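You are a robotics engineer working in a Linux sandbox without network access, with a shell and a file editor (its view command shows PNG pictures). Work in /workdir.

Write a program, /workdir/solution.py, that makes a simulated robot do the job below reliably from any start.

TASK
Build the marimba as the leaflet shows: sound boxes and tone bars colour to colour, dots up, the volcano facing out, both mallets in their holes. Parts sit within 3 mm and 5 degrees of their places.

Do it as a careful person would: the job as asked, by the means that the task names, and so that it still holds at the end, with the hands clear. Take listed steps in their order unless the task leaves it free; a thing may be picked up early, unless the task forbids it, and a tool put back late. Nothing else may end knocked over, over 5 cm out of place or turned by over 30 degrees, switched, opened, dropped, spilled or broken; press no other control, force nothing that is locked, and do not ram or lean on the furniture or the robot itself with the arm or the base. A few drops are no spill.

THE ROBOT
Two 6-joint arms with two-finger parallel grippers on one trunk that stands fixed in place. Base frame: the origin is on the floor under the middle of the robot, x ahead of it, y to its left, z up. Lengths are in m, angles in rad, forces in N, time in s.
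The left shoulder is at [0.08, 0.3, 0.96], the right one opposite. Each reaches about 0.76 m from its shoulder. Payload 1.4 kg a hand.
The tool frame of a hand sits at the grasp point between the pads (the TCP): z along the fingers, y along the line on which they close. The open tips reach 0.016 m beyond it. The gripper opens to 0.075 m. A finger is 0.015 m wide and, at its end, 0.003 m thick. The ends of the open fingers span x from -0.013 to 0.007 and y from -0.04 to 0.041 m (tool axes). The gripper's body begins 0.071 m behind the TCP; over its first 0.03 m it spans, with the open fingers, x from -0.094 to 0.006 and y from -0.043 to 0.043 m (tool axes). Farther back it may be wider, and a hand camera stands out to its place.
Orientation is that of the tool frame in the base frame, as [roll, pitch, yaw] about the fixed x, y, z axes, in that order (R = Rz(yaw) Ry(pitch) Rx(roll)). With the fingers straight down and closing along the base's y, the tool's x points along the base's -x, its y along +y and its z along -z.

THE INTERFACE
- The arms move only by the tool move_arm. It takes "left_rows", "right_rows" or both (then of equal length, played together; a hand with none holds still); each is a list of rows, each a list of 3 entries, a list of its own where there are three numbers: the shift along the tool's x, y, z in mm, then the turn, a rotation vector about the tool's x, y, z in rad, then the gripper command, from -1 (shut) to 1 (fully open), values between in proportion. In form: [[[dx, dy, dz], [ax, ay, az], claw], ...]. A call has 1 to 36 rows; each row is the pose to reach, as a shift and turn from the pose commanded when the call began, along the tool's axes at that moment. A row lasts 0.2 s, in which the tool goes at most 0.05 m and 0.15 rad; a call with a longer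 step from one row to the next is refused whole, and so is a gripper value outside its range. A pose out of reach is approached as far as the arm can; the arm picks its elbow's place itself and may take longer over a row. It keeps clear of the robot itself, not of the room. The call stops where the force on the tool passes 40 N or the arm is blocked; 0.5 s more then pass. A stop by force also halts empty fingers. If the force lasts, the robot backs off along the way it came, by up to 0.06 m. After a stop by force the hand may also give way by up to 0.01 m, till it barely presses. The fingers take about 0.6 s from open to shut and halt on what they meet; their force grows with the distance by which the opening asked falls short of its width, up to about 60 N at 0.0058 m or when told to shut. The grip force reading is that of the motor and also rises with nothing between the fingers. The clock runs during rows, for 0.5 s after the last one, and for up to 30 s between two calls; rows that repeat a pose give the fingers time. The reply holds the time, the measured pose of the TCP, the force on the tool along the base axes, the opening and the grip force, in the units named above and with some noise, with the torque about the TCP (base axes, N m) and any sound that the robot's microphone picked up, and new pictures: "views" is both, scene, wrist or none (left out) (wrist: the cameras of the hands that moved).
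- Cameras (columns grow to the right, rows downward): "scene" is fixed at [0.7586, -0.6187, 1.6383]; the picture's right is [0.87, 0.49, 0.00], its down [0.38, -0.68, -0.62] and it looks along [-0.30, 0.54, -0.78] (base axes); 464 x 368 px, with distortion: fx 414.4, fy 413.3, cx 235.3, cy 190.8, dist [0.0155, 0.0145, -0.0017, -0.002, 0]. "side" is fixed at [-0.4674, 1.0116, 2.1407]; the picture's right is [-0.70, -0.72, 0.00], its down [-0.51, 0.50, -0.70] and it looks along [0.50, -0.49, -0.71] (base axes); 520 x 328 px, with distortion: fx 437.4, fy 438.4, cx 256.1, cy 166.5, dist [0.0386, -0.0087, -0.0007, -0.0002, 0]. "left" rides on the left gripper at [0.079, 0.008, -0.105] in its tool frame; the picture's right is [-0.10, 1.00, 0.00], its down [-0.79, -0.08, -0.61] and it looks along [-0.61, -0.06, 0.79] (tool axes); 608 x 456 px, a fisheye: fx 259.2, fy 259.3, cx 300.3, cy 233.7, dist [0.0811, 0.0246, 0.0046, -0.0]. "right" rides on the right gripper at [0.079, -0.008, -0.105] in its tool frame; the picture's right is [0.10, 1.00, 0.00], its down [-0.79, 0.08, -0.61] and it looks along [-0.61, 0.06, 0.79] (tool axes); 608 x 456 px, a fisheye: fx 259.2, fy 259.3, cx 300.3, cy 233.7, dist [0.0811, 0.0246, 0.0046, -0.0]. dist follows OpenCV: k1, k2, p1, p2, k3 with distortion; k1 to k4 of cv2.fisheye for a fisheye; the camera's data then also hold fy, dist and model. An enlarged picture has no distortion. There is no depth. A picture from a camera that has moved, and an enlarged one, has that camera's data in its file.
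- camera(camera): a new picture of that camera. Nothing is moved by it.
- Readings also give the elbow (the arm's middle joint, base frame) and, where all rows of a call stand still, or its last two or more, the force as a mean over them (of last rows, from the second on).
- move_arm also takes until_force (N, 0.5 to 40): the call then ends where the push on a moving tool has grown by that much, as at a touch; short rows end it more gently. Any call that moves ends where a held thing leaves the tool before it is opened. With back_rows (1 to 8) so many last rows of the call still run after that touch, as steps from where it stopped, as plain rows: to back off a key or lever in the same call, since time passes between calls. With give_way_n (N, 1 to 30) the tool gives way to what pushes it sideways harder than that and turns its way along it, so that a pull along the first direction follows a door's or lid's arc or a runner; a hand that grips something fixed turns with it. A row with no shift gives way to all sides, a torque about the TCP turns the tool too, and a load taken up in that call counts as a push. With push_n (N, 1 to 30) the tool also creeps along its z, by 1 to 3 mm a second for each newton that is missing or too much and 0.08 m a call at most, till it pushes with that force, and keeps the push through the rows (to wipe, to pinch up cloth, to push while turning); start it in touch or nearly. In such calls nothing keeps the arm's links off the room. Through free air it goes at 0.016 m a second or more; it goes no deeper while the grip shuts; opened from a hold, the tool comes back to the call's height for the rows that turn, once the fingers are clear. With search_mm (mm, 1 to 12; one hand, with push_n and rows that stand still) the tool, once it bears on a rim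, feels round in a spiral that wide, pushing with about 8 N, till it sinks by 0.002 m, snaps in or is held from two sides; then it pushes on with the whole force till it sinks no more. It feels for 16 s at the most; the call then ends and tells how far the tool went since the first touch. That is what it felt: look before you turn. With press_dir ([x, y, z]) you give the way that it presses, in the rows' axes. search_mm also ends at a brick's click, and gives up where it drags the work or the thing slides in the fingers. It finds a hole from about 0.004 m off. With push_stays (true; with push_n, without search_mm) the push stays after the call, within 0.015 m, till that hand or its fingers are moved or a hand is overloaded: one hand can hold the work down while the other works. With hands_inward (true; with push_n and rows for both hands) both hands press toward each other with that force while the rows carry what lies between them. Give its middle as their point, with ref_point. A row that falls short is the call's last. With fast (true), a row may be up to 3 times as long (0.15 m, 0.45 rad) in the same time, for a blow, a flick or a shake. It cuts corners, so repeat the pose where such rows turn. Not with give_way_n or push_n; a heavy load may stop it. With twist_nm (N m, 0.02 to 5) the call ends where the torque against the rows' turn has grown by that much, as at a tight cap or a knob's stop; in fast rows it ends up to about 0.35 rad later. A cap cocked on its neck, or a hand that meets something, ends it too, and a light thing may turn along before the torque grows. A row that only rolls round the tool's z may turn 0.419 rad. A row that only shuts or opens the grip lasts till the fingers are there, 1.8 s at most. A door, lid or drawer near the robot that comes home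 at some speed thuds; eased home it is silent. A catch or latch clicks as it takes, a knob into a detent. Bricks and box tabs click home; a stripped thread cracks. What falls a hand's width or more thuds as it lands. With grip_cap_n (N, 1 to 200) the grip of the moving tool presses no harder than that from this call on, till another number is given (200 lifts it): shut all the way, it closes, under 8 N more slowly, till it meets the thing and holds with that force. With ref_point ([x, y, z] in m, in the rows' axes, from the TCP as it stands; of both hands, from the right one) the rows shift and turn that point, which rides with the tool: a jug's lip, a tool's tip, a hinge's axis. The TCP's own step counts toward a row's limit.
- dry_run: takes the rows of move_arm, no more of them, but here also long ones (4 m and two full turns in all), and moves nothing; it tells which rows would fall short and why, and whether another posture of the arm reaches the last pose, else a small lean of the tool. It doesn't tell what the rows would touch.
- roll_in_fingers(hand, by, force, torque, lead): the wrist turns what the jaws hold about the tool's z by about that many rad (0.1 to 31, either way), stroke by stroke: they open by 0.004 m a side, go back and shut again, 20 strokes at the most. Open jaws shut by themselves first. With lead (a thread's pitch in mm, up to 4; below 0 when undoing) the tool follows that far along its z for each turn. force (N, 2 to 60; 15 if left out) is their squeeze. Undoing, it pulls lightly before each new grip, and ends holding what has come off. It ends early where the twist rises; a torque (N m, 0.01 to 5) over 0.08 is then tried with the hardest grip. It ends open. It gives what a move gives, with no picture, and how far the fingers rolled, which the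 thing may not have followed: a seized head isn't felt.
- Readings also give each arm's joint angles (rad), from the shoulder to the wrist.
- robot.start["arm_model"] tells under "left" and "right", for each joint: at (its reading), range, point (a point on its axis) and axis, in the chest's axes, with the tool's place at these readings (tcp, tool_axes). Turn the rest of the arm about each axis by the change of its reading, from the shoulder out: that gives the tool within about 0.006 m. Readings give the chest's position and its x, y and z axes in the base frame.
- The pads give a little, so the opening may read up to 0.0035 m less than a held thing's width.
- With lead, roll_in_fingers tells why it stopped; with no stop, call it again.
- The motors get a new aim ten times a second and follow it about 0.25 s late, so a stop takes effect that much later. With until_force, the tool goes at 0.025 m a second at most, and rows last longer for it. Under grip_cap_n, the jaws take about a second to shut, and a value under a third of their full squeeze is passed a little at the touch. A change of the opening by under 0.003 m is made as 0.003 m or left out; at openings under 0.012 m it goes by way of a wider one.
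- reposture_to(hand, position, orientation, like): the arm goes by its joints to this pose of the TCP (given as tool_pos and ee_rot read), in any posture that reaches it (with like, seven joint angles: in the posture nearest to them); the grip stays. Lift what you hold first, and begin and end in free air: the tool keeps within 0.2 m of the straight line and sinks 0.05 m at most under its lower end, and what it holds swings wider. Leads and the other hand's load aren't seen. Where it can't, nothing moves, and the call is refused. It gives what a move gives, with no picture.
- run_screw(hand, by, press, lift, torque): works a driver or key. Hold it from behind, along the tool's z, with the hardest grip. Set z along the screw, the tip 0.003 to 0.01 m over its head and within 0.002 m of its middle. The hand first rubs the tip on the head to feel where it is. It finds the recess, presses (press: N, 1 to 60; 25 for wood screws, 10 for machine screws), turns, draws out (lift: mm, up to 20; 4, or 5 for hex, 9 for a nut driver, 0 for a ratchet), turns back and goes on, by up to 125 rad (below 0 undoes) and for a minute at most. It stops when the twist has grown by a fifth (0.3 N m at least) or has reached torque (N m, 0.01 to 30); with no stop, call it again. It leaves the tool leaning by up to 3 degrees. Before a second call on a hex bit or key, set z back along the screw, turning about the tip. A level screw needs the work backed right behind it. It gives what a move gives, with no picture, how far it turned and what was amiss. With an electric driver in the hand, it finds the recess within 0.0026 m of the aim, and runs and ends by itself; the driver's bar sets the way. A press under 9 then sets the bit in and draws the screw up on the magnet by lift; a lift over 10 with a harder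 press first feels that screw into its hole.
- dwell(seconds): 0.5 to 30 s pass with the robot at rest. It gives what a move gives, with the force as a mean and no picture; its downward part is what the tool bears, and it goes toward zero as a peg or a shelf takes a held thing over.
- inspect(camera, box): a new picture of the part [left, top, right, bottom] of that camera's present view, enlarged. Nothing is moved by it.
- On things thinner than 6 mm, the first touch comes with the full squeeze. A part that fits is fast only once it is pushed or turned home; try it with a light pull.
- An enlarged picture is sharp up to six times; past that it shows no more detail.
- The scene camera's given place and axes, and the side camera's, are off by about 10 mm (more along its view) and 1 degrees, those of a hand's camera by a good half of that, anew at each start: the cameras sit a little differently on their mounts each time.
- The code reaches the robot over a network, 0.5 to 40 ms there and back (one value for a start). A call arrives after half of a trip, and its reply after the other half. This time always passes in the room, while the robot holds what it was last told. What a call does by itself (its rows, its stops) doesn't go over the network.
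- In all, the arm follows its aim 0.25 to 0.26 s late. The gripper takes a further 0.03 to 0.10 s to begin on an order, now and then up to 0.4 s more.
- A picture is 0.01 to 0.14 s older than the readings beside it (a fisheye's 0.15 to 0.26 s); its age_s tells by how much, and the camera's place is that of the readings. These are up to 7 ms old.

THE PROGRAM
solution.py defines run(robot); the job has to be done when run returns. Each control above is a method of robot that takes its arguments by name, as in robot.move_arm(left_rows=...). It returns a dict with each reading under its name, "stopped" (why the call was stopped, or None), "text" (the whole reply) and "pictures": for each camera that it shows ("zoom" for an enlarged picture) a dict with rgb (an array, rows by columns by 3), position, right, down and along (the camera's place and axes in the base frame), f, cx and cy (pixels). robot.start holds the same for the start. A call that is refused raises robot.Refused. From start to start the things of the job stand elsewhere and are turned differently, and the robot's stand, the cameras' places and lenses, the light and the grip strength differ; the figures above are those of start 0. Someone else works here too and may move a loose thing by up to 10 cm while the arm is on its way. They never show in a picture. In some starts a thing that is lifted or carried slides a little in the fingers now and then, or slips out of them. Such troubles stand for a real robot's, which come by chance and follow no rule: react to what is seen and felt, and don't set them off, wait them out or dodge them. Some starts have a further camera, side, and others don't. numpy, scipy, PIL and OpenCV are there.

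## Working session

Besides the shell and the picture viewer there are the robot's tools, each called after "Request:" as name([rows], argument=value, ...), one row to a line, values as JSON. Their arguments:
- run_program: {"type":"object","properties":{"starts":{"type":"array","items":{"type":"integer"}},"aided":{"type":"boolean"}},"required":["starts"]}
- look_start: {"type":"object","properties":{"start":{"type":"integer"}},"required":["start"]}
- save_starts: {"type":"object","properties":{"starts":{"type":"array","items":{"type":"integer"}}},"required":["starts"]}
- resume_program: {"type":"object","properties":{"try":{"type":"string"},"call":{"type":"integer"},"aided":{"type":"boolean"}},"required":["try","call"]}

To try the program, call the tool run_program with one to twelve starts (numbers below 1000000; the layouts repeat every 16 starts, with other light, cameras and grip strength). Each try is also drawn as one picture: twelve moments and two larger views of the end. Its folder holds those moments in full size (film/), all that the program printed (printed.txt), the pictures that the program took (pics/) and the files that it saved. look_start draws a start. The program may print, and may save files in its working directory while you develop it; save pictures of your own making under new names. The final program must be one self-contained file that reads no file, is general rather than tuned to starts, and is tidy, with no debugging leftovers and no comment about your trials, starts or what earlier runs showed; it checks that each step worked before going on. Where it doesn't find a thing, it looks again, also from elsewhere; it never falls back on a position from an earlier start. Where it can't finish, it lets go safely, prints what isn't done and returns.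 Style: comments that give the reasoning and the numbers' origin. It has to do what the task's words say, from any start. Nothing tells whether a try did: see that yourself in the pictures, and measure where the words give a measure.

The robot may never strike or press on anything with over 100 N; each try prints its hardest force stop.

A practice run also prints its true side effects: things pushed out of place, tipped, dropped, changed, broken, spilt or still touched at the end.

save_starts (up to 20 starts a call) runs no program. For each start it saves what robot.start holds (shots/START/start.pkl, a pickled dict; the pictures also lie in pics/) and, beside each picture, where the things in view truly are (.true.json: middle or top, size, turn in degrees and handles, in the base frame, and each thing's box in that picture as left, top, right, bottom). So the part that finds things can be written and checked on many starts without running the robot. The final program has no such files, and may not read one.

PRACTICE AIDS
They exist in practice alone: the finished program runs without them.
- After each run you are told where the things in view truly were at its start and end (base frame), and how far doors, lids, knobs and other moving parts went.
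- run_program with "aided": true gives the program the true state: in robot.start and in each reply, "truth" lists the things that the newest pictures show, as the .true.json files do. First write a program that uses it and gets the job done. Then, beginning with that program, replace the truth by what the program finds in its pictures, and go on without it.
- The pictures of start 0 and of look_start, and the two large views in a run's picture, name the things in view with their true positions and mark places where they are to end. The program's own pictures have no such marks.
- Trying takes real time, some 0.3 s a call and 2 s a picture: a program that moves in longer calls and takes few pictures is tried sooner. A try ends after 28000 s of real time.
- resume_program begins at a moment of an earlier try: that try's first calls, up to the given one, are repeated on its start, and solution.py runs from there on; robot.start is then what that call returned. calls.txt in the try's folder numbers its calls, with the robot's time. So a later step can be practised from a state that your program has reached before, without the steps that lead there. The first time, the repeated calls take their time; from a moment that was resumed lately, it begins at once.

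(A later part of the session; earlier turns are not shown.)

```bash
cd /workdir; cat src/e_arm.py
```

```text
# ======================================================================================
# The arms: kinematics, a model of their errors, and moves that allow for joint friction
# ======================================================================================

# Link lengths and joint ranges (less a reserve for the friction allowance) from the robot's arm_model.
UPPER_ARM, FOREARM, ELBOW_KINK = 0.264, np.hypot(0.245, 0.06), np.arctan2(0.06, 0.245)
WRIST_LINK, WRIST_TO_TCP = 0.074, np.array([0.044, 0, 0.1663])
FINGERS_DOWN = np.diag([-1.0, 1.0, -1.0])
LOWEST = np.array([-1.7, -1.45, 0.46, -1.49, 0.27, -2.01])
HIGHEST = np.array([1.7, 1.98, 2.75, 1.49, 2.87, 2.01])
FULL_OPENING = 0.075

# How far each joint stays behind its aim (friction over stiffness), and each link behind its motor.
FRICTION, FRICTION_BY_LOAD = np.array([0.007, 0.011, 0.019, 0.023, 0.016, 0.014]), np.array([0, 0.0018, 0, 0, 0, 0])
DROOP = np.array([0, 0.0004, 0.0006, 0, 0, 0])
BACKLASH = np.array([0.0028, 0.0011, 0.0007, 0.0015, 0.0024, 0.0026])
# Friction at rest is a third higher than in motion, which makes for a least step of each joint.
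LEAST_STEP, JOINT_SETS = np.array([0.003, 0.012, 0.011, 0.007, 0.004, 0.006]), grid(*[(0, 1)] * 6)
STIFFNESS = np.array([80, 80, 80, 10, 10, 10])      # N m / rad, from the force readings against the lag
MOST_PUSH = 19                                      # N; much more, and the soft wrist lags so far that it counts as blocked

# The unknowns of an arm and their spread: the pose of its base, the joints' zeros, their sag
# per N m, the backlash, the camera's seat, and a remainder that changes as the joints move.
BASE, ZERO, SAG, LASH, SEAT, REST = (slice(k, k + 6) for k in range(0, 36, 6))
USUAL_ERRORS = np.concatenate([[0, 0, -0.002, 0, -0.013, 0], [0, 0, 0.007, 0, 0, 0], [0, 0.001, 0.0007, 0.005, 0.002, 0],
                               BACKLASH, [0.001, 0.0024, -0.0028, 0, 0, 0], np.zeros(6)])
ERROR_SPREAD = np.concatenate([[0.02, 0.02, 0.003, 0.007, 0.009, 0.015], [0.01, 0.009, 0.01, 0.033, 0.025, 0.03],
                               [1e-6, 0.0007, 0.0012, 0.004, 0.004, 0.002], [0.0004] * 6,
                               [0.004, 0.004, 0.009, 0.008, 0.008, 0.008], [0.0008] * 3 + [0.0015] * 3])


def chain(side, q):
    """A point on each joint's axis, the axes and the tool's pose. side: 1 right, -1 left."""
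    q = np.asarray(q, float)
    pan = rz(side * q[..., 0])
    foot = np.broadcast_to([0.06, -0.3 * side, 0.96], q.shape[:-1] + (3,))
    shoulder = foot + 0.02 * pan[..., 0]
    elbow = shoulder + UPPER_ARM * (pan @ ry(q[..., 1]))[..., 2]
    wrist = elbow + FOREARM * (pan @ ry(q[..., 1] + q[..., 2] - ELBOW_KINK))[..., 2]
    link = pan @ ry(q[..., 1:4].sum(-1) - np.pi)
    knuckle = wrist - WRIST_LINK * link[..., 2]
    R = link @ rx(side * (np.pi / 2 - q[..., 4])) @ rz(-side * q[..., 5]) @ FINGERS_DOWN
    axes = [side * pan[..., 2], pan[..., 1], pan[..., 1], pan[..., 1], -side * link[..., 0], side * R[..., 2]]
    return (np.stack([foot, shoulder, elbow, wrist, knuckle, knuckle], -2), np.stack(axes, -2),
            pose(R, knuckle + R @ WRIST_TO_TCP))


def joints_for(side, T):
    """The joint angles for tool poses, elbow up. Out of reach the elbow comes out straight."""
    R = T[..., :3, :3]
    knuckle = T[..., :3, 3] - R @ WRIST_TO_TCP - [0.06, -0.3 * side, 0.96]
    pan = np.arctan2(knuckle[..., 1], knuckle[..., 0])
    M = rz(-pan) @ R @ FINGERS_DOWN
    pitch = np.arctan2(M[..., 0, 2], M[..., 2, 2])
    out = norm(knuckle[..., :2]) - 0.02 + WRIST_LINK * np.sin(pitch)
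    high = knuckle[..., 2] + WRIST_LINK * np.cos(pitch)
    bend = np.arccos(np.clip((out ** 2 + high ** 2 - UPPER_ARM ** 2 - FOREARM ** 2) / (2 * UPPER_ARM * FOREARM), -1, 1))
    lean = np.arctan2(out, high) - np.arctan2(FOREARM * np.sin(bend), UPPER_ARM + FOREARM * np.cos(bend))
    return np.stack([side * pan, lean, bend + ELBOW_KINK, pitch + np.pi - lean - bend - ELBOW_KINK,
                     np.pi / 2 + side * np.arcsin(np.clip(M[..., 1, 2], -1, 1)),
                     -side * np.arctan2(M[..., 1, 0], M[..., 1, 1])], -1)


def weight_on_joints(side, q):
    """Torques of gravity (N m), for rough link masses: they only scale the sag."""
    points, axes, tool = chain(side, q)
    centres = np.concatenate([(points[..., 1:5, :] + points[..., 2:, :]) / 2,
                              spot(tool, (-0.035, 0, -0.1))[..., None, :]], -2)
    pulls = np.array([12.8, 9.8, 4.4, 3.9, 6.9]) * (np.arange(5) >= np.arange(6)[:, None] - 1)
    levers = pulls @ centres - pulls.sum(1)[:, None] * points
    return (np.cross(levers, -UP) * axes).sum(-1)


LINKS = FINGERS + [HAND, WRIST, FOREARM_LINK, UPPER_LINK]


def hand_poses(tool, opening):
    half = np.multiply.outer(opening, (0, 0.5, 0))
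    return [tool @ shift(-half), tool @ shift(half), tool]


def link_poses(side, q, opening):
    points, _, tool = chain(side, q)
    pan, pitches = rz(side * q[..., 0]), np.cumsum(q[..., 1:4], -1)
    return [*hand_poses(tool, opening),
            pose(pan @ ry(pitches[..., 2] - np.pi), points[..., 4, :]),
            pose(pan @ ry(pitches[..., 1]), points[..., 2, :]), pose(pan @ ry(pitches[..., 0]), points[..., 1, :])]


def twist_pose(twist):
    return pose(rexp(twist[3:]), twist[:3])


def twist_between(A, B):
    """Shift and turn, in the base's axes, that take pose A to pose B."""
    return np.concatenate([B[:3, 3] - A[:3, 3], rlog(B[:3, :3] @ A[:3, :3].T)])


def read_pose(reply, name):
    return pose(Rotation.from_euler("xyz", reply[name + "_ee_rot"]).as_matrix(), reply[name + "_tool_pos"])


class Setback(Exception):
    """A step didn't go as planned; the message says how."""


class Arm:
    """Joint angles called q are those that the links truly have; `motors` are those read."""

    def __init__(self, robot, name):
        self.robot, self.name, self.side = robot, name, 1 if name == "right" else -1
        self.errors, self.doubt = USUAL_ERRORS.copy(), np.diag(ERROR_SPREAD ** 2)
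        self.mount = inv(read_pose(robot.start, name)) @ camera_pose(robot.start["pictures"][name])
        self.held, self.hold, self.last_seen, self.gain = None, None, np.zeros(6), None
        self.lash, self.push, self.motors, self.adrift = np.zeros(6), np.zeros(6), None, False
        self.read(robot.start)
        self.aim, self.opening = self.motors.copy(), min(self.width, FULL_OPENING)

    def read(self, reply):
        """The angles come rounded to 0.001 rad; the finer reading of the TCP's place refines them."""
        motors = np.array(reply[self.name + "_joint angles"])[[0, 1, 3, 4, 5, 6]]
        points, axes, tool = chain(self.side, motors)
        slope = np.cross(axes, tool[:3, 3] - points)
        motors += slope @ np.linalg.solve(slope.T @ slope + 0.03 * np.eye(3), reply[self.name + "_tool_pos"] - tool[:3, 3])
        if self.motors is not None:
            self.lash = np.clip(self.lash + (motors - self.motors) / BACKLASH, -1, 1)
        self.motors, self.width = motors, reply[self.name + "_width"]
        self.carry_along()

    def carry_along(self):
        if self.held:
            self.held.T = self.tool @ self.hold

    # ---- where the links truly are

    def base(self, errors):
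        foot = shift((0.06, -0.3 * self.side, 0.96))
        return foot @ twist_pose(errors[BASE]) @ inv(foot)

    def give(self, q, lash, errors):
        return errors[ZERO] + errors[REST] + errors[SAG] * weight_on_joints(self.side, q) - errors[LASH] * lash

    @property
    def q(self):
        return self.motors + self.give(self.motors, self.lash, self.errors)

    @property
    def tool(self):
        return self.tool_at(self.q)

    @property
    def lens(self):
        """The camera's pose in the tool's frame."""
        return self.mount @ twist_pose(self.errors[SEAT])

    @property
    def lowest(self):
        return np.maximum(LOWEST + self.errors[ZERO], LOWEST - [1, 1, 0, 1, 1, 1])

    @property
    def highest(self):
        return HIGHEST + self.errors[ZERO]

    @property
    def load(self):
        return self.held and (self.held.shape, self.hold)

    def tool_at(self, q):
        return self.base(self.errors) @ chain(self.side, q)[2]

    def solve(self, T):
        """Joint angles for true tool poses, and how far (rad) they keep inside the joints' ranges."""
        q = joints_for(self.side, inv(self.base(self.errors)) @ T)
        return q, np.minimum(q - self.lowest, self.highest - q).min(-1)

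    def links(self, q, opening):
        base = self.base(self.errors)
        return [Thing("robot", shape, base @ T) for shape, T in zip(LINKS, link_poses(self.side, q, opening))]

    def expect(self, view, on_hand=False):
        """The freedom of a view of this arm's camera: against the room, or else against the hand."""
        motors, lash, _ = view.postures[self.name]
        keeps = np.ones(36)
        keeps[REST] = np.exp(-norm(motors - self.last_seen) / 0.15)
        self.errors, self.last_seen = self.errors * keeps, motors
        self.doubt = self.doubt * np.outer(keeps, keeps) + np.diag((1 - keeps ** 2) * ERROR_SPREAD ** 2)

        def camera(errors):
            own = self.errors if on_hand else errors
            tool = self.base(own) @ chain(self.side, motors + self.give(motors, lash, own))[2]
            return tool @ self.mount @ twist_pose(errors[SEAT])

        now = camera(self.errors)
        slope = np.transpose([twist_between(now, camera(self.errors + 1e-5 * change)) for change in np.eye(36)]) / 1e-5
        basis = np.linalg.cholesky(slope @ self.doubt @ slope.T + np.diag([0.0002] * 3 + [0.0006] * 3) ** 2)
        self.gain = self.doubt @ slope.T @ np.linalg.inv(basis).T
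        return basis

    def learn(self, moved, covariance):
        """Kalman's update, from how a fit moved the view within the freedom that expect gave."""
        self.errors = self.errors + self.gain @ moved
        self.doubt = self.doubt - self.gain @ (np.eye(6) - covariance) @ self.gain.T

    # ---- moving

    def send(self, aims, opening=None):
        """Play the motors' aims as rows, split where a row or a call would be too long.
        The jaws change only after a third of the way, when they have left the last tight place."""
        poses, last, before = [], self.aim, self.opening
        self.opening = before if opening is None else float(np.clip(opening, 0, FULL_OPENING))
        for aim in aims:
            far, turn = gap(*chain(self.side, [last, aim])[2])
            parts = int(max(far / 0.046, turn / 0.14)) + 1
            poses += [last + (aim - last) * (k + 1) / parts for k in range(parts)]
            last = aim
        claws = [2 * (before if k < len(poses) // 3 else self.opening) / FULL_OPENING - 1 for k in range(len(poses))]
        while poses:
            steps = inv(chain(self.side, self.aim)[2]) @ chain(self.side, poses[:36])[2]
            turns = rlog(steps[:, :3, :3])
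            count = leading(norm(turns) < 2.9)
            rows = [[(step[:3, 3] / MM).tolist(), turn.tolist(), claw] for step, turn, claw in zip(steps[:count], turns, claws)]
            try:
                reply = self.robot.move_arm(**{self.name + "_rows": rows})
            except self.robot.Refused as refusal:
                self.start_afresh()
                raise Setback(f"the {self.name} arm refused a move: {refusal}")
            self.aim, poses, claws = poses[count - 1], poses[count:], claws[count:]
            self.read(reply)
            short = gap(*chain(self.side, [self.aim, self.motors])[2])[0] if "out of reach" in reply["text"] else 0
            if reply["stopped"] or short or self.adrift:
                self.start_afresh()
            if reply["stopped"] or short > 0.025:
                raise Setback(f"the {self.name} arm was stopped: {reply['stopped'] or 'out of reach'}")
        return reply

    def start_afresh(self):
        """Rows count from the last commanded pose, which is unknown after a stop or a row that fell short;
        so command the present one. If that is refused, it is tried again after the next move."""
        self.aim, self.push, tool = self.motors, np.zeros(6), chain(self.side, self.motors)[2]
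        try:
            self.read(self.robot.reposture_to(hand=self.name, position=tool[:3, 3].tolist(), like=np.insert(self.aim, 2, 0).tolist(),
                                              orientation=Rotation.from_matrix(tool[:3, :3]).as_euler("xyz").tolist()))
            self.adrift = False
        except self.robot.Refused:
            self.adrift = True
        TRACE('afresh', self.name, self.adrift)

    def grip(self, opening):
        """The motors are let off meanwhile, so that the fingers can centre on what they meet."""
        return self.send([self.motors] * 2, opening)

    def aim_for(self, q, push, share):
        weight = weight_on_joints(self.side, q)
        return (q - self.give(q, push, self.errors) - DROOP * weight
                + share * (FRICTION + FRICTION_BY_LOAD * np.abs(weight)) * push)

    def follow(self, path, opening=None, rest=1, force=(0, 0, 0)):
        """Go through the joint angles of path, one a row. Each motor is aimed beyond its goal by most
        of its friction, the way it is going, so that it arrives just short and needn't turn back;
        and by what it gives when the fingertips exert `force`."""
        aims, last, aim = [], self.q, self.motors
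        travel = np.zeros(6)
        for q in path:
            moving = np.abs(q - last) > LEAST_STEP / 3
            way = np.where(moving | (np.sign(q - last) == self.push), np.sign(q - last), 0)
            travel = np.where(way * travel < 0, 0, travel) + np.abs(way) * (q - last)
            aim = np.where(way, self.aim_for(q, way, 0.95), aim)
            self.push, last = np.where(way, way, self.push), np.where(way, q, last)
            joints, axes, tool = chain(self.side, q)
            aims.append(aim + np.cross(axes, tool[:3, 3] - joints) @ force / STIFFNESS)
        reply = self.send(aims + aims[-1:] * rest, opening)
        self.lash = np.where(np.abs(travel) > 0.02, np.sign(travel), self.lash)
        self.carry_along()
        return reply

    def glide(self, goal, step=0.008, **options):
        """Go straight to a pose of the tool, ever slower at the end, or the joints would overshoot and stick."""
        far, turn = gap(self.tool, goal)
        far, left = max(far, 0.15 * turn, 2 * MM), np.append(0, np.cumsum(np.minimum(MM * 2.0 ** np.arange(99), step)))
        left = left[:np.searchsorted(left, far) + 1]
        q = self.solve(blend(self.tool, goal, 1 - left[-2::-1] / left[-1]))[0]
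        return self.follow(np.clip(q, self.lowest - 0.04, self.highest + 0.02), **options)

    def settle(self, goal, points, within, loose=None, tries=3):
        """Bring some points of the tool's frame to where they are at the pose `goal`; gives the miss. A joint
        sticks until it is asked for a least step, so only those are moved that are worth it, and one that
        stayed stuck is pushed harder. A miss along `loose` (a direction) doesn't count."""
        weights, share = np.eye(3) - (0 if loose is None else np.outer(loose, loose)), np.ones(6)
        while True:
            joints, axes, tool = chain(self.side, self.q)
            slope = np.cross(axes, carry(tool, points)[:, None] - joints) @ weights / np.sqrt(len(points))
            slope = np.vstack([np.hstack(slope).T, 0.02 * axes.T])
            misses = (carry(goal, points) - carry(self.tool, points)) @ weights
            wanted = np.append(misses / np.sqrt(len(points)), 0.02 * twist_between(self.tool, goal)[3:])
            steps = np.linalg.pinv(slope * JOINT_SETS[:, None]) @ wanted * JOINT_SETS
            scatter = np.maximum(0.35 * LEAST_STEP, LEAST_STEP - np.abs(steps)) * JOINT_SETS * norm(slope.T)
            step = steps[(norm(steps @ slope.T - wanted) ** 2 + norm(scatter) ** 2 + norm(steps * LEVERS / 8) ** 2).argmin()]
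            if not tries or not step.any() or norm(misses).max() < within:
                return norm(misses).max()
            before, self.push, tries = self.motors, np.sign(step), tries - 1
            self.send([np.where(step, self.aim_for(self.q + part * step, self.push, share), before) for part in (0, 0.5, 1)])
            share = np.where(np.abs(self.motors - before) < 0.25 * np.abs(step), share + 0.17, 1)

    # Joints that start together don't keep step, so a narrow place is entered by a dip of the shoulder alone.

    def shoulder_turn(self, goal, points, height):
        return np.eye(6)[1] * height / norm(spot(goal, points.mean(0))[:2] - (0.08, -0.3 * self.side))

    def before_dip(self, goal, points, height):
        return self.tool_at(self.solve(goal)[0] - self.shoulder_turn(goal, points, height))

    def line_up(self, goal, points, height):
        """Bring some points of the tool's frame to where a dip by `height` leads them to the pose `goal`."""
        ready = self.before_dip(goal, points, height)
        return self.settle(ready, points, 0.4 * MM, unit(spot(goal - ready, points.mean(0))))

    def dip(self, goal, points, beyond=0.0):
        down = np.where(np.eye(6)[1], self.solve(goal)[0], self.q) + self.shoulder_turn(goal, points, beyond)
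        self.follow(np.linspace(self.q, down, 4)[1:])

    def haul(self, move, press, drag):
        """Push something over the table, or drag it while bearing down on it with `press` N. The force that it takes
        is first put at `drag`, then corrected by how far the hand stays behind: it gives 6 mm for each newton."""
        if press:
            self.glide(shift(-3 * MM * UP) @ self.tool, force=-press * UP)
        start, way, force, done, miss = self.tool, unit(move), drag * unit(move) - press * UP, 0.0, np.zeros(3)
        for _ in range(int(norm(move) / 0.013) + 12):
            done = min(done + np.clip(0.022 - miss @ way, 0, 0.013), norm(move))
            goal = shift(done * way) @ start
            reply = self.follow(np.linspace(self.q, self.solve(goal)[0], 4)[1:], force=force)
            miss = (goal - self.tool)[:3, 3]
            TRACE('haul', miss * 1000, force, reply[self.name + '_force'])
            force = force + 140 * miss * [1, 1, not press]
            if miss[2] > 8 * MM or norm(force) > MOST_PUSH or (done == norm(move) and miss @ way < 4 * MM):
                break
        return (self.tool - start)[:3, 3] * [1, 1, 0]
```

```bash
cd /workdir; cat src/i_hands.py
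```

```text
# ======================================================================================
# What the hands do: take a part, and put it somewhere
# ======================================================================================

# How much wider than a part the jaws may be to take it, and to let it go.
TAKING_SLACKS, LEAVING_SLACKS = MM * np.array([5, 8, 12, 18]), MM * np.array([4, 6, 9, 12])
FINGERTIPS = MM * np.array([[0, -15, 9], [0, 15, 9]])
EMPTY_JAWS = 3 * MM        # the thinnest parts are 8 mm, and the pads give by up to 3.5 mm
HOVER, LEANS = 6 * MM, np.array([0, -0.15, 0.15, -0.3, 0.3])


def tool_of(stop):
    return stop.pose @ stop.grasp.T[0] @ stop.grasp.lean[0]


def along(way, distance):
    return shift(way.direction * distance)


def stops_to_take(world, arm, thing, grasps, other=None):
    space = world.space(arm, [thing], other)
    return Stops(space, thing.shape, thing.T[None], grasps, TAKING_SLACKS, lifts=not world.holder(thing))


def take(world, thing, stop):
    TRACE('do', 'rake', thing, stop)
    world.park(world.other(stop.arm))
    stop = reach_round(world, thing, stop)
    stop.arm.glide(along(stop.loaded_way, stop.loaded_way.length) @ tool_of(stop), 0.012)
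    check_hold(world, stop.arm)


def reach_round(world, thing, stop):
    """Come in by the stop's way, looking afresh at each halt, and close the jaws."""
    arm, way, world.attempt = stop.arm, stop.empty_way, (thing, stop.grasp.T[0])
    world.travel(arm, arm.solve(along(way, way.length) @ tool_of(stop))[0], stop.opening)
    world.look(arm, [thing])
    planned, stop = stop, stops_to_take(world, arm, thing, stop.grasp).best()
    if not stop or thing.away_from(planned.pose) > 15 * MM:
        world.attempt = None
        raise Setback(f"from close by the {thing.name} lies otherwise")
    if stop.empty_way.direction @ way.direction < 0.99:
        world.travel(arm, arm.solve(along(stop.empty_way, stop.empty_way.length) @ tool_of(stop))[0], stop.opening)
    way = stop.empty_way
    top, hover = along(way, way.length) @ tool_of(stop), along(way, min(way.narrow + HOVER, way.length))
    try:
        if gap(arm.tool, hover @ tool_of(stop))[0] > 15 * MM:
            arm.glide(hover @ tool_of(stop), opening=stop.opening)
            world.look(arm, [thing])
            stop = stop._replace(pose=thing.T)
        tool = tool_of(stop)
        if stop.room < 0.7 * ROOMY:
            # Up to where narrower jaws would just meet the part, the hand is steered as finely as it can be.
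            backs = np.arange(0, way.length, MM)
            hands = hand_blocks(shift(np.outer(backs, way.direction)) @ tool, stop.grasp.width[0] - 4 * MM)
            entry = along(way, backs[(clearance(hands, solid([thing]), MM) > 0).argmax()] - 3 * MM) @ tool
            arm.glide(arm.before_dip(entry, FINGERTIPS, HOVER + 2 * MM), opening=stop.opening)
            arm.line_up(entry, FINGERTIPS, HOVER + 2 * MM)
            arm.dip(entry, FINGERTIPS)
        else:
            arm.settle(along(way, (arm.tool - tool)[:3, 3] @ way.direction) @ tool, FINGERTIPS, 2 * MM, way.direction)
        arm.glide(tool, opening=stop.opening)
        miss = arm.settle(tool, FINGERTIPS, 1.5 * MM, tries=2)
        TRACE('reached', arm, thing, stop, miss)
        if miss > 5 * MM:
            raise Setback(f"the fingers don't get round the {thing.name}")
        close_on(world, arm, thing, stop)
    except Setback:
        thing.doubt = 4 * MM
        world.suspects.add(thing.name)
        arm.grip(stop.opening)
        arm.glide(top)
        raise
    return stop


def close_on(world, arm, thing, stop):
    """The pads bring the part into line, so it can differ from the plan only in their plane.
    They give a little, and a part that has yet to turn into line reads wider."""
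    width, leaning = stop.grasp.width[0], gap(np.eye(4), stop.grasp.lean[0])[1]
    off = twist_between(np.eye(4), inv(arm.tool) @ tool_of(stop)) * [1, 0, 1, 0, 1, 0]
    arm.grip(0)
    TRACE('closed', arm, thing, width)
    if not -4 * MM < arm.width - width < 2.5 * MM + 0.03 * leaning:
        raise Setback(f"the jaws don't hold the {thing.name} as planned")
    world.other(arm).held = None if world.holder(thing) else world.other(arm).held
    arm.held, arm.hold, thing.doubt = thing, twist_pose(off) @ inv(stop.grasp.T[0]), 2 * MM
    arm.carry_along()
    world.seated.discard(thing.name)


def check_hold(world, arm, also=(), close_up=None):
    if arm.width < EMPTY_JAWS:
        raise Setback(f"the {arm.held.name} slipped out of the fingers")
    world.look(arm, [arm.held, *also], close_up)


def present_grasp(arm):
    return Grasps(inv(arm.hold)[None], [arm.width + 1.5 * MM], [0.0])


Berth = collections.namedtuple("Berth", "poses drops entry")


def berth_of(name):
    """Where a part may be let go, in the frame's axes: at its seat or so little above that it only slides home.
    `entry` is how far above the seat it enters what guides it."""
    turns = np.array([0, np.pi])
    if name in BOX_NAMES:
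        entry, drops = box_length(BOX_NAMES.index(name)) - 20, np.array([3, 8, 15, 24, 34])
    elif name in BAR_NAMES:
        entry, drops = PIN_TOP - RAIL, np.array([2, 6, 10])
    elif name in MALLET_NAMES:
        entry, drops, turns = DECK - MALLET_FOOT, np.array([4, 16, 30]), np.arange(0, 360, 20) * DEG
    else:
        entry, drops, turns = DECK - SILL, np.array([3, 12, 24]), np.zeros(1)
    drop, turn = grid(drops * MM, turns).T
    return Berth(shift(np.outer(drop, UP)) @ SEATS[name] @ pose(rz(turn)), drop, entry * MM)


def stops_to_put(world, arm, thing, grasps, other=None):
    space, berth = world.space(arm, [thing], other), berth_of(thing.name)
    return Stops(space, thing.shape, world["frame"].T @ berth.poses, grasps, LEAVING_SLACKS, berth.drops / 0.02)


def put(world, arm):
    """Bring the held part over its seat, line it up by sight, lower it and let go."""
    thing, frame, berth, world.attempt = arm.held, world["frame"], berth_of(arm.held.name), (arm.held, inv(arm.hold))
    world.park(world.other(arm))

    def plan():
        stop = stops_to_put(world, arm, thing, present_grasp(arm)).best()
        if not stop:
            raise Setback(f"the {thing.name} can't be put in as it lies in the hand")
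        chosen = np.abs(frame.T @ berth.poses - stop.pose).sum((1, 2)).argmin()
        return stop, berth.poses[chosen], berth.entry - berth.drops[chosen]

    def tool_over(height):
        return shift(height * UP) @ frame.T @ goal @ inv(arm.hold)

    stop, goal, entry = plan()
    world.travel(arm, arm.solve(tool_over(stop.loaded_way.length))[0])
    check_hold(world, arm, [frame])
    stop, goal, entry = plan()
    if gap(arm.tool, tool_over(stop.loaded_way.length))[0] > 20 * MM:
        world.travel(arm, arm.solve(tool_over(stop.loaded_way.length))[0])
    corners = carry(goal, thing.shape.hull)
    foot = thing.shape.hull[corners[:, 2] < corners[:, 2].min() + 0.5 * MM]
    foot = foot.mean(0) + 0.6 * (foot - foot.mean(0))
    for attempt in range(4):
        arm.glide(tool_over(entry + HOVER + 2 * MM))
        for _ in range(3):
            check_hold(world, arm, [frame], spot(thing.T, foot.mean(0)))
            before, miss = arm.tool, arm.line_up(tool_over(entry), carry(arm.hold, foot), HOVER)
            TRACE('lined', arm, thing, miss, gap(arm.tool, before)[0])
            if gap(arm.tool, before)[0] < 1.5 * MM:
                break
        arm.dip(tool_over(entry), carry(arm.hold, foot), min(entry, 1.3 * HOVER))
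        arm.glide(tool_over(0))
        check_hold(world, arm, [frame], thing.centre)
        off = carry(inv(frame.T) @ thing.T, foot) - carry(goal, foot)
        TRACE('lowered', arm, thing, off)
        if off[:, 2].max() < min(entry / 2, 12 * MM) and norm(off[:, :2]).max() < 5 * MM:
            break
    else:
        arm.glide(tool_over(stop.loaded_way.length))
        raise Setback(f"the {thing.name} won't go in")
    arm.grip(stop.opening)
    arm.held, thing.T, thing.doubt, frame.doubt = None, shift(-(berth.entry - entry) * UP) @ frame.T @ goal, 2 * MM, MM
    arm.glide(along(stop.empty_way, stop.empty_way.length) @ arm.tool, 0.01)
    world.look(arm, [thing, frame], thing.centre)
    TRACE('put', thing, frame.T @ SEATS[thing.name])
    if not world.is_home(thing.name):
        raise Setback(f"the {thing.name} hasn't gone home")
    world.seated.add(thing.name)


def lay_down(world, arm):
    """Lay the held part where the table is clear and it is easy to take again: on its flattest side, a bar dot up."""
    thing, shape, grasp, space = arm.held, arm.held.shape, present_grasp(arm), world.space(arm, other=HOME)
    world.park(world.other(arm))
    lying = np.array([Rotation.align_vectors([-UP], [side])[0].as_matrix() for side in shape.sides])
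    places = grid(np.arange(space.edge + 0.09, 0.62, 0.03), -arm.side * np.arange(0, 0.58, 0.03), [0])
    poses = pose((rz(np.arange(12) * 30 * DEG)[:, None] @ lying).reshape(-1, 3, 3), places[:, None]).reshape(-1, 4, 4)
    poses = poses @ shift(-shape.middle)
    poses[:, 2, 3] += TABLE_TOP - carry(poses, shape.hull)[..., 2].min(1)
    poses = poses[arm.solve(shift(0.02 * UP) @ poses @ grasp.T)[1] > 0]
    room, (x, y, z) = clearance(blocks_at(shape.blocks, poses), space.fixed, 0.05), spot(poses, shape.middle).T
    prices = (5 * (1 - room / 0.05) ** 2 + np.hypot(x - 0.4, np.abs(y) - 0.4) / 0.2 + (z - TABLE_TOP) / 0.004
              + (shape in BARS) * 2 * (1 - poses[:, 2, 2]))
    for drop in MM * np.array([2, 12, 25, 45]):
        stop = Stops(space, shape, shift(drop * UP) @ poses[room > 0.01], grasp, TAKING_SLACKS, prices[room > 0.01]).best()
        if stop:
            break
    else:
        raise Setback(f"there is no room to lay the {thing.name} down")
    world.travel(arm, arm.solve(along(stop.loaded_way, stop.loaded_way.length) @ tool_of(stop))[0])
    arm.glide(tool_of(stop))
    arm.grip(stop.opening)
    arm.held, thing.T, thing.doubt = None, shift(-drop * UP) @ stop.pose, 4 * MM + drop / 4
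    arm.glide(along(stop.empty_way, stop.empty_way.length) @ arm.tool, 0.01)
    world.look(arm, [thing], thing.centre)


# ---- from hand to hand

Meeting = collections.namedtuple("Meeting", "giver q grasp cost")


@functools.cache
def offers(side):
    """Poses of the tool that an arm holds with ease in the space over the table that both arms reach."""
    rng, count = np.random.default_rng(0), 60000
    T = pose(Rotation.random(count, rng).as_matrix(), rng.uniform((0.25, -0.14, 0.88), (0.5, 0.14, 1.1), (count, 3)))
    q = joints_for(side, T)
    return T[(np.minimum(q - LOWEST, HIGHEST - q).min(-1) > 0.1) & (T[:, 2, 2] < 0)]


def crowding(grasp, others):
    """A price for how near two hands, their jaws a little open, come to each other on one part."""
    room = clearance(hand_blocks(others.T, others.width + 14 * MM), hand_blocks(grasp.T[0], grasp.width[0] + 10 * MM),
                     0.016, PADS[:HAND_BLOCKS])
    return np.where(room > 4 * MM, 2 * (1 - room / 0.016) ** 2, np.inf)


def meeting(world, giver, thing, given, taken):
    """Where an arm can hold out a part so that the other can take it, and both can draw back; low, in case it drops."""
    arms, tools = (giver, world.other(giver)), offers(giver.side)
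    tools = np.array([tools, tools @ inv(given.T[0]) @ taken.T[0]])
    tools = tools[:, (arms[1].solve(tools[1])[1] > 0.04) & (tools[1, :, 2, 2] < 0.05)]
    solved = [arm.solve(np.array([own, own @ shift((0, 0, -0.05)), shift(0.025 * UP) @ own])) for arm, own in zip(arms, tools)]
    cost = (tools[0, :, 2, 3] - 0.88) / 0.2 + sum(np.where(margin.min(0) > 0.03, strain(q, margin).mean(0), np.inf) for q, margin in solved)
    order = np.argsort(cost)[:min(np.isfinite(cost).sum(), 60)]
    if not len(order):
        return None
    (q, p), widths = (q[:2, order] for q, _ in solved), (given.width[0] + 10 * MM, taken.width[0] + 14 * MM)
    spaces = [world.space(arm, [thing], HOME) for arm in arms]
    room = [space.room(k, width, 0.03) for space, own, width in zip(spaces, (q, p), widths) for k in own]
    room.append(spaces[0].load_room(q[0], (thing.shape, inv(given.T[0]))) * 2)
    blocks = [arm_blocks(arm, own[0], width) for arm, own, width in zip(arms, (q, p), widths)]
    room += [clearance(own[:, HAND_BLOCKS:], other, 0.03, PADS[HAND_BLOCKS:]) for own, other in (blocks, blocks[::-1])]
    room = np.min(room, 0)
    cost = np.where(room > 0.012, cost[order] + (1 - room / 0.03) ** 2, np.inf)
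    return Meeting(giver, q[0, cost.argmin()], taken, cost.min()) if np.isfinite(cost.min()) else None


def hand_over(world, plan):
    giver, taker, thing = plan.giver, world.other(plan.giver), plan.giver.held
    world.attempt = thing, plan.grasp.T[0]
    world.park(taker)
    world.travel(giver, plan.q)
    check_hold(world, giver)
    stop, opening = stops_to_take(world, taker, thing, plan.grasp).best(), giver.width + 12 * MM
    if not stop:
        raise Setback(f"the {taker.name} hand can't get at the {thing.name}")
    thing.doubt = 3 * MM
    reach_round(world, thing, stop)
    giver.grip(opening)
    way = world.space(giver, [thing]).way_out(giver.tool, opening, also=solid([thing]))
    giver.glide(along(way, way.length) @ giver.tool if way else giver.tool @ shift((0, 0, -0.04)), 0.01)
    world.park(giver)
    check_hold(world, taker)
```

```bash
cd /workdir; cat src/j_nudge.py
```

```text
# ======================================================================================
# Nudging: what the fingers can't get round is first dragged, pushed or raked to where they can
# ======================================================================================

# Attitudes of the tool against the arm's plane: leaning outward, leaning sideways, and rolled.
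STANCES = np.array([ry(-out) @ rx(aside) @ rz(roll) @ FINGERS_DOWN for out, aside, roll in
                    DEG * grid((-20, 0, 15, 28, 38, 46, 53, 60, 67), (0, -18, 18, -36, 36), (0, -45, 45, -85, 85, -108, 108))])
SHUT_TIPS = MM * grid((-4.6, 6), (-3, 3), [FINGER_TIP])
STROKES = MM * np.array([16, 26, 38, 52, 68, 86, 106, 128])
# A press (N) that stands out from the joints' friction, the least force that slides the frame,
# and the share of a drag that a bar and other things follow.
PRESS, FRAME_DRAG, BAR_FOLLOWS, OTHER_FOLLOWS = 5, 6, 0.5, 0.8
# A push starts this far off the side, and is made longer by that and by what the hand stays behind.
STAND_OFF, PUSH_SLACK = 5 * MM, 12 * MM

# The tool's pose at the start, the touched point in the thing's axes, its move, and the thing's pose after that.
Nudge = collections.namedtuple("Nudge", "arm tool point move press follows end")
# What nudging a thing is for. Of many poses of it, `rough` gives the prices (infinite where they are no good)
# and `lure` how far they are from good ones; `exact` gives the price of the pose that it is supposed to have.
Aim = collections.namedtuple("Aim", "rough exact lure")


def touches(group):
    """Free points along the top and side faces of the first of some things, in its own axes, with
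    their normals. The frame is too heavy to be dragged by its top."""
    found, thing, shape = [], group[0], group[0].shape
    top, blocks = carry(thing.T, shape.hull)[:, 2].max(), shape.blocks[:2 if thing.name in PARTS else None]
    for block in blocks[np.ptp(blocks, axis=1).max(1) > 0.025].reshape(-1, 2, 2, 2, 3):
        for face in (block[0], block[1], block[:, 0], block[:, 1], block[:, :, 0], block[:, :, 1]):
            middle, spans = face.mean((0, 1)), [(face[1] - face[0]).mean(0) / 2, (face[:, 1] - face[:, 0]).mean(0) / 2]
            normal = unit(np.cross(*spans))
            normal *= np.sign(normal @ (middle - block.mean((0, 1, 2))))
            long = max(spans, key=lambda span: norm(thing.T[:2, :3] @ span))
            count = np.searchsorted([0.024, 0.12, 0.22], norm(thing.T[:2, :3] @ long))
            for share in np.arange(-count, count + 1) / max(count, 1):
                point, rise = middle + share * (long - 0.009 * unit(long)), thing.T[2, :3] @ normal
                height = spot(thing.T, point)[2]
                if abs(rise) < 0.3 and height > TABLE_TOP + 5 * MM or shape is not FRAME and rise > 0.8 and height > top - 0.025:
                    found.append((point, normal))
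    return [(point, normal) for point, normal in found
            if trace(spot(thing.T, point + 0.04 * normal), -(thing.T[:3, :3] @ normal)[None], group)[0][0] > 0.038]


def towed(thing, T, point, ways, lengths):
    """The poses (ways, lengths) of a thing whose point is moved in straight lines. It swings in behind
    that point like a trailer: at the rate at which the rubbing of all its underside is least."""
    hitch, outline = spot(T, point), carry(T, thing.shape.hull)[:, :2]
    lever = (spot(T, thing.shape.middle) - hitch) * [1, 1, 0]
    rate = norm(lever) / (lever @ lever + norm(outline - (hitch + lever)[:2]).max() ** 2)
    before = np.arctan2(np.cross(-ways, lever)[:, 2], -ways @ lever)[:, None]
    turn = 2 * np.arctan(np.tan(before / 2) * np.exp(-rate * lengths)) - before
    return pose(rz(turn), hitch + ways[:, None] * lengths[:, None]) @ shift(-hitch) @ T


class Nudges:
    """A best-first search for strokes that bring a thing, and the things that ride on it, to a good pose.
    `loads` names the arms that may be used, each with the mallet that it rakes with or None for its shut fingers."""

    def __init__(self, world, thing, loads):
        self.world, self.thing, self.loads, group = world, thing, loads, world.group(thing)
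        self.blocks = blocks_at(solid(group), inv(self.thing.T))
        self.spaces = [world.space(arm, group, HOME) for arm in loads]
        self.touches = touches(group)
        # Loose parts on the table may be shoved along, at a price, unless they lie near its edge.
        self.edge = world["table"].T[0, 3]
        others = [thing for thing in world.scene if thing not in group and not world.holder(thing)]
        loose = [thing for thing in others if thing.name in PARTS and thing.centre[2] < TABLE_TOP + 0.03
                 and thing.centre[0] > self.edge + 0.07]
        self.firm, self.loose = solid([thing for thing in others if thing not in loose]), solid(loose + [world["trunk"]])

    def stances(self, space, T, point, normal):
        """The best few poses of the tool for touching a point, with their prices."""
        arm, load, place, side = space.arm, self.loads[space.arm], spot(T, point), T[:3, :3] @ normal * [1, 1, 0]
        R = rz(np.arctan2(place[1] + 0.3 * arm.side, place[0] - 0.06)) @ STANCES
        tips = (carry(load[1], load[0].hull) if load else SHUT_TIPS) @ np.swapaxes(R, 1, 2)
        lowest = tips[..., 2].min(1, keepdims=True)
        weights = np.exp((lowest - tips[..., 2]) / (2 * MM))
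        tools = pose(R, place - np.c_[np.einsum("nk,nkc->nc", weights, tips[..., :2]) / weights.sum(1)[:, None], lowest])
        if load:
            # A smooth stick that leans over the thing would only ride up on its edge.
            sticks = R @ load[1][:3, 2]
            tools = shift(-2 * MM * UP) @ tools[sticks @ side > -0.35 * sticks[:, 2]]
        own, tools = blocks_at(self.blocks, T), tools[arm.solve(tools)[1] > -0.2]
        if norm(side) > 0.8:
            # The tip starts so far off the side that what is above it clears the thing's top edge.
            gaps = np.arange(STAND_OFF, 0.05, 0.003)
            trials = (shift(np.outer(gaps, side))[:, None] @ tools).reshape(-1, 4, 4)
            front = blocks_at(load[0].blocks, trials @ load[1]) if load else hand_blocks(trials, 0.0)[:, :8]
            clear = (clearance(front, own, STAND_OFF) > 0.7 * STAND_OFF).reshape(len(gaps), -1)
            tools = trials.reshape(len(gaps), -1, 4, 4)[clear.argmax(0), np.arange(len(tools))][clear.any(0)]
        elif load:
            tools = tools[:0]
        q, margin = arm.solve(shift(np.outer([3 * MM, 30 * MM], UP))[:, None] @ tools)
        good = margin.min(0) > 0.02
        tools, q, margin = tools[good], q[:, good], margin[0, good]
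        room = np.minimum(self.room(space, q[0], own), self.room(space, q[1]))
        prices = np.where(room > 0, tightness(room / 2) + strain(q[0], margin) + 0.7 * (1 + tools[:, 2, 2]), np.inf)
        chosen = assorted(tools, prices, 3)
        return tools[chosen], prices[chosen]

    def room(self, space, q, also=None):
        load = self.loads[space.arm]
        room = space.room(q, np.ptp(load[0].hull[:, 0]) if load else 0.0, 2 * ROOMY, also)
        return np.minimum(room, space.load_room(q, load)) if load and len(q) else room

    def strokes(self, T):
        """Every stroke that can be made with the thing at this pose, and its price."""
        at_first = [clearance(blocks_at(self.blocks, T[None]), blocks, MM)[0] for blocks in (self.firm, self.loose)]
        centre = spot(T, self.thing.shape.middle)
        nearest, farthest = min(centre[0], self.edge + 0.02), max(shoulder_distance(centre), 0.6 if self.thing.name in PARTS else 1)
        for point, normal in self.touches:
            stances = [(space, *self.stances(space, T, point, normal)) for space in self.spaces]
            if not any(len(tools) for _, tools, _ in stances):
                continue
            inward = -T[:3, :3] @ normal
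            pushes = abs(inward[2]) < 0.6
            angles = (np.arctan2(inward[1], inward[0]) + np.array([0, -1, 1]) * (10 if any(self.loads.values()) else 20) * DEG if pushes
                      else heading(self.world["rack" if "rack" in self.world.things else "frame"].T) + np.arange(16) * np.pi / 8)
            ways, follows = rz(angles)[..., 0], 1 if pushes else BAR_FOLLOWS if self.thing.shape in BARS else OTHER_FOLLOWS
            ends = towed(self.thing, T, point, ways, follows * STROKES)
            firm, loose = (np.maximum(min(first, 0) - clearance(blocks_at(self.blocks, ends.reshape(-1, 4, 4)), blocks, MM), 0)
                           .reshape(ends.shape[:2]) for first, blocks in zip(at_first, (self.firm, self.loose)))
            # A pushed thing may stray by 15 degrees, a dragged one by 5, and even so it has to stay on the table.
            fine = (firm < 2.5 * MM) & (spot(ends, self.thing.shape.middle)[..., 0] - (0.27 if pushes else 0.09) * STROKES > nearest)
            if pushes:
                fine &= (ends[..., :3, :3] @ -normal * ways[:, None]).sum(-1) > np.cos(35 * DEG)
            else:
                below = spot(T, point) + ways[:, None] * (STROKES[:, None] + 4 * MM) - 4 * MM * UP
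                below = np.einsum("wkij,wkj->wki", inv(ends)[..., :3, :3], below - ends[..., :3, 3])
                fine &= self.thing.shape.depth_inside(below.reshape(-1, 3)).reshape(fine.shape) > 0
            fine = np.logical_and.accumulate(fine, 1)
            # Moving a thing outward is dear where it could end beyond all reach.
            outward = np.maximum(shoulder_distance(spot(ends, self.thing.shape.middle)) - farthest, 0)
            price = 1 + 0.3 * pushes + STROKES / 0.15 + np.cumsum(np.minimum(loose / 0.01, 1), 1) * 0.6 + outward / 0.005
            for space, tools, prices in stances:
                for tool, own_price in zip(tools, prices):
                    q, margin = space.arm.solve(shift(ways[:, None] * (STROKES[:, None] + pushes * PUSH_SLACK) + 3 * MM * UP) @ tool)
                    good, room = np.logical_and.accumulate(fine & (margin > 0.01), 1), np.zeros(fine.shape)
                    room[good] = self.room(space, q[good])
                    room = np.minimum.accumulate(room, 1)
                    for way, k in zip(*np.nonzero(room > 0)):
                        yield (price[way, k] + own_price + tightness(room[way, k]) / 2,
                               Nudge(space.arm, tool, point, ways[way] * STROKES[k], 0 if pushes else PRESS, follows, ends[way, k]))

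    def marks(self, poses):
        """Coordinates in which poses lie about as far apart as their points do."""
        turn = (poses @ inv(self.thing.T))[..., :2, 0]
        return np.concatenate([spot(poses, self.thing.shape.middle)[..., :2], 0.8 * self.thing.shape.radius * turn], -1)

    def first(self, aim, rounds):
        """The price of the cheapest series of strokes, and the first of them. If no good pose is found,
        a series that gets well toward one will do, at a guessed price; failing that there is no stroke."""
        poses, spent, firsts, opened, checked = self.thing.T[None], np.zeros(1), [None], [], set()
        prices, lures, marks = np.full(1, np.inf), aim.lure(poses), self.marks(poses)
        cells, best = {tuple(np.round(marks[0] / 0.009))}, (np.inf, None)
        for _ in range(rounds):
            tried = (norm(marks[:, None] - marks[opened]) < 0.022).any(1)
            promise = np.where(tried | (spent + 2 > best[0]), np.inf, spent + lures / 0.04)
            if np.isinf(promise.min()):
                break
            k, fresh = promise.argmin(), []
            opened.append(k)
            strokes = list(self.strokes(poses[k]))
            tools = inv(poses[k]) @ np.reshape([nudge.tool for _, nudge in strokes], (-1, 4, 4))
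            costs = spent[k] + np.array([price for price, _ in strokes]) + (k == 0) * self.world.shunning(self.thing, tools)
            for j in np.argsort(costs):
                cell = tuple(np.round(self.marks(strokes[j][1].end) / 0.009))
                fresh += [] if cell in cells else [j]
                cells.add(cell)
            if not fresh:
                continue
            ends = np.array([strokes[j][1].end for j in fresh])
            firsts += [firsts[k] or strokes[j][1] for j in fresh]
            poses, spent, marks = np.concatenate([poses, ends]), np.append(spent, costs[fresh]), np.vstack([marks, self.marks(ends)])
            prices, lures = np.append(prices, aim.rough(ends)), np.append(lures, aim.lure(ends))
            for _ in range(5):
                # A stroke never ends quite as planned, so a pose is worth less if those round it are no good.
                good = np.nonzero(np.isfinite(prices))[0]
                apart = norm(marks[good, None] - marks)
                weights = np.exp(-0.5 * (apart / (0.006 + 0.15 * apart[:, :1])) ** 2)
                totals = spent[good] + 1.5 * prices[good] + 6 * (weights * (prices > prices[good, None] + 2)).sum(1) / weights.sum(1)
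                if not len(good) or good[totals.argmin()] in checked:
                    best = (totals.min(), firsts[good[totals.argmin()]]) if len(good) else best
                    break
                j = good[totals.argmin()]
                with self.world.supposing(self.thing, poses[j]):
                    exact = aim.exact()
                alike = (apart[totals.argmin()] < 0.012) & ~np.isin(np.arange(len(prices)), list(checked))
                prices[alike] += max(exact - prices[j], 0)
                checked.add(j)
                best = min(best, (totals.min() + 1.5 * exact, firsts[j]), key=lambda entry: entry[0])
        TRACE('search', self.thing.name, len(opened), len(poses), round(best[0], 1), round(lures[0], 3), round(lures.min(), 3))
        guesses = np.where(lures < lures[0] - 0.025, 20 + spent / 3 + 14 * lures / (lures[0] + 1e-9), np.inf)
        return best if best[1] else (guesses.min(), firsts[guesses.argmin()])


def nudge(world, thing, plan):
    """Come down on the thing or beside it, make the stroke, and find it again."""
    TRACE('do', 'nudge', thing, plan)
    arm, planned = plan.arm, thing.T
    world.attempt = thing, inv(planned) @ plan.tool

    def tip():
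        return arm.hold[:3, 3] if arm.held else SHUT_TIPS.mean(0)

    touch = spot(plan.tool, tip()) - spot(planned, plan.point)
    world.park(world.other(arm))
    world.travel(arm, arm.solve(shift(0.03 * UP) @ plan.tool)[0], None if arm.held else 0.0)
    world.look(arm, [thing] + [arm.held] * bool(arm.held), thing.centre)
    tool = shift(spot(thing.T, plan.point) + touch - spot(plan.tool, tip())) @ plan.tool
    if max(thing.away_from(planned), gap(tool, plan.tool)[0]) > 10 * MM:
        raise Setback(f"the {thing.name} isn't quite where it was")
    arm.glide(shift(HOVER * UP) @ tool)
    arm.settle(tool, tip()[None], 2 * MM, UP)
    arm.glide(tool)
    slack, before = 0 if plan.press else PUSH_SLACK, thing.T
    world.suspects.add(thing.name)
    went = arm.haul(plan.move + slack * unit(plan.move), plan.press, FRAME_DRAG if thing.shape is FRAME else 0.4 * plan.press)
    world.slide(thing, towed(thing, before, plan.point, unit(went[None]), plan.follows * np.array([max(norm(went) - slack, 0)]))[0, 0])
    arm.glide(shift(0.03 * UP - slack * unit(went)) @ arm.tool)
    world.track(thing, [world.picture(arm.name, PAST_FINGERS)] + world.close_ups(thing.centre, thing.shape.radius + 0.06),
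                norm(went) / 3 + 0.01)
    swept = blocks_at(thing.shape.blocks, blend(before, thing.T, np.linspace(0.2, 1, 5))).reshape(-1, 8, 3)
    world.suspects |= {other.name for other in world.scene if other.name in PARTS and other not in [*world.group(thing), arm.held]
                       and other.name not in world.seated and clearance(solid([other])[None], swept, MM)[0] < -2 * MM}
    world.look(arm, [thing], thing.centre)
    TRACE('nudged', thing, before, plan.end)
    if thing.away_from(before) < 0.3 * norm(carry(plan.end, thing.shape.hull) - carry(planned, thing.shape.hull)).max():
        raise Setback(f"the {thing.name} hardly moved")


def grasp_prices(world, lead, shape, poses, slacks, without=()):
    """A function that tells, for poses of `lead`, the price of the best grasp on a part that goes along
    with it from one of `poses`. Only some of the grasps are tried that the things in between leave free."""
    grasps, group = grasps_of(shape).leaning(LEANS[:3]), world.group(lead)
    tools = (poses[:, None] @ (grasps.T @ grasps.lean)).reshape(-1, 4, 4)
    steep = np.nonzero(tools[:, 2, 2] < (0.1 if lead.shape is FRAME else -0.4))[0]
    tools, grasps = tools[steep], grasps[steep % len(grasps)]
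    blocks = hand_blocks(tools, grasps.width + slacks[0])
    room = (blocks[..., 2].min(-1) - TABLE_TOP - PADS[:HAND_BLOCKS]).min(-1)
    around = [thing for thing in group if thing.shape is not shape]
    if around:
        room[room > 0] = clearance(blocks[room > 0], solid(around), ROOMY, PADS[:HAND_BLOCKS])
    chosen = assorted(tools, np.where(room > 0, grasps.cost + tightness(room), np.inf), 110)
    grasps = Grasps(inv(lead.T) @ tools[chosen], grasps.width[chosen], (grasps.cost + bool(around) * tightness(room))[chosen])
    spaces = [world.space(arm, group + list(without), HOME) for arm in world.arms.values()]

    def prices(leads):
        least = np.full(len(leads), np.inf)
        for stops in (Stops(space, shape, leads, grasps, slacks[[0, 2]]) for space in spaces):
            np.minimum.at(least, stops.place, stops.cost)
        return least

    return prices


def hindrance_prices(world, lead, thing):
    """A function that tells, for poses of `lead`, the price of the best grasp on another thing that stays put."""
    group, blocks, costs = world.group(lead), [], []
    for arm in world.arms.values():
        stops = Stops(world.space(arm, group + [thing], HOME), thing.shape, thing.T[None],
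                      grasps_of(thing.shape).leaning(LEANS), TAKING_SLACKS[:2])
        tools = stops.poses @ stops.grasps.T @ stops.grasps.lean
        hands = hand_blocks(tools, stops.opening)
        chosen = assorted(tools, stops.cost - clearance(hands, solid(group), ROOMY, PADS[:HAND_BLOCKS]) / 0.02, 20)
        blocks, costs = blocks + list(hands[chosen]), costs + list(stops.cost[chosen])

    def prices(leads):
        rooms = [clearance(blocks_at(hand, lead.T @ inv(leads)), solid(group), 2 * ROOMY, PADS[:HAND_BLOCKS]) for hand in blocks]
        return np.min([np.where(room > 0, cost + tightness(room / 2), np.inf) for room, cost in zip(rooms, costs)]
                      + [np.full(len(leads), np.inf)], 0)

    return prices


def shoulder_distance(points):
    return np.hypot(points[..., 0] - 0.06, np.abs(points[..., 1]) - 0.3)


def no_lure(poses):
    return np.zeros(len(poses))


def out_of_line(lead, thing):
    """A function that tells, for poses of `lead`, how far it reaches into the lane from the nearer shoulder to a thing."""
    way = unit((thing.centre - (0.06, np.copysign(0.3, thing.centre[1]), 0)) * [1, 1, 0])
    lane = blocks_at(cuboid((-0.25, 0), (-0.1, 0.1), (0, 0.2))[None], pose(rz(np.arctan2(way[1], way[0])), thing.centre))
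    return lambda poses: -clearance(blocks_at(lead.shape.blocks, poses), lane, 0)


def ways_to_the_open(world, lead):
    """A function that tells, for poses of a thing, how far it has to go, round what else is there,
    to open table that fingers pointing down can reach (0.53 m from a shoulder)."""
    step, group = 0.015, world.group(lead)
    xs, ys = (np.arange(low - 0.05, high + 0.05, step) for low, high in WORK_AREA.T)
    cells, others = grid(xs, ys, [TABLE_TOP]), [thing for thing in world.scene if thing not in group and not world.holder(thing)]
    posts = blocks_at(MM * cuboid((-1, 1), (-1, 1), (0, 200))[None], shift(cells))
    room, firm = (np.minimum(clearance(posts, solid(things), 0.07), cells[:, 0] - world["table"].T[0, 3])
                  for things in (others, [thing for thing in others if thing.name not in PARTS]))
    slowness = (1 + 2 * (room < 0.03) + 2 * (firm < 0.035) + 30 * (firm < 0.012)).reshape(len(xs), -1)
    far = np.where((firm > 0.06) & (room > 0.04) & (shoulder_distance(cells) < 0.53), 0.0, 9).reshape(slowness.shape)
    for _ in range(len(ys)):
        far = np.min([np.roll(far, tuple(way.astype(int)), (0, 1)) + step * norm(way) * slowness for way in grid(*[(-1, 0, 1)] * 2)], 0)
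    return lambda poses: map_coordinates(far, ((spot(poses, lead.shape.middle) - cells[0])[:, :2] / step).T, order=1, mode="nearest")
```

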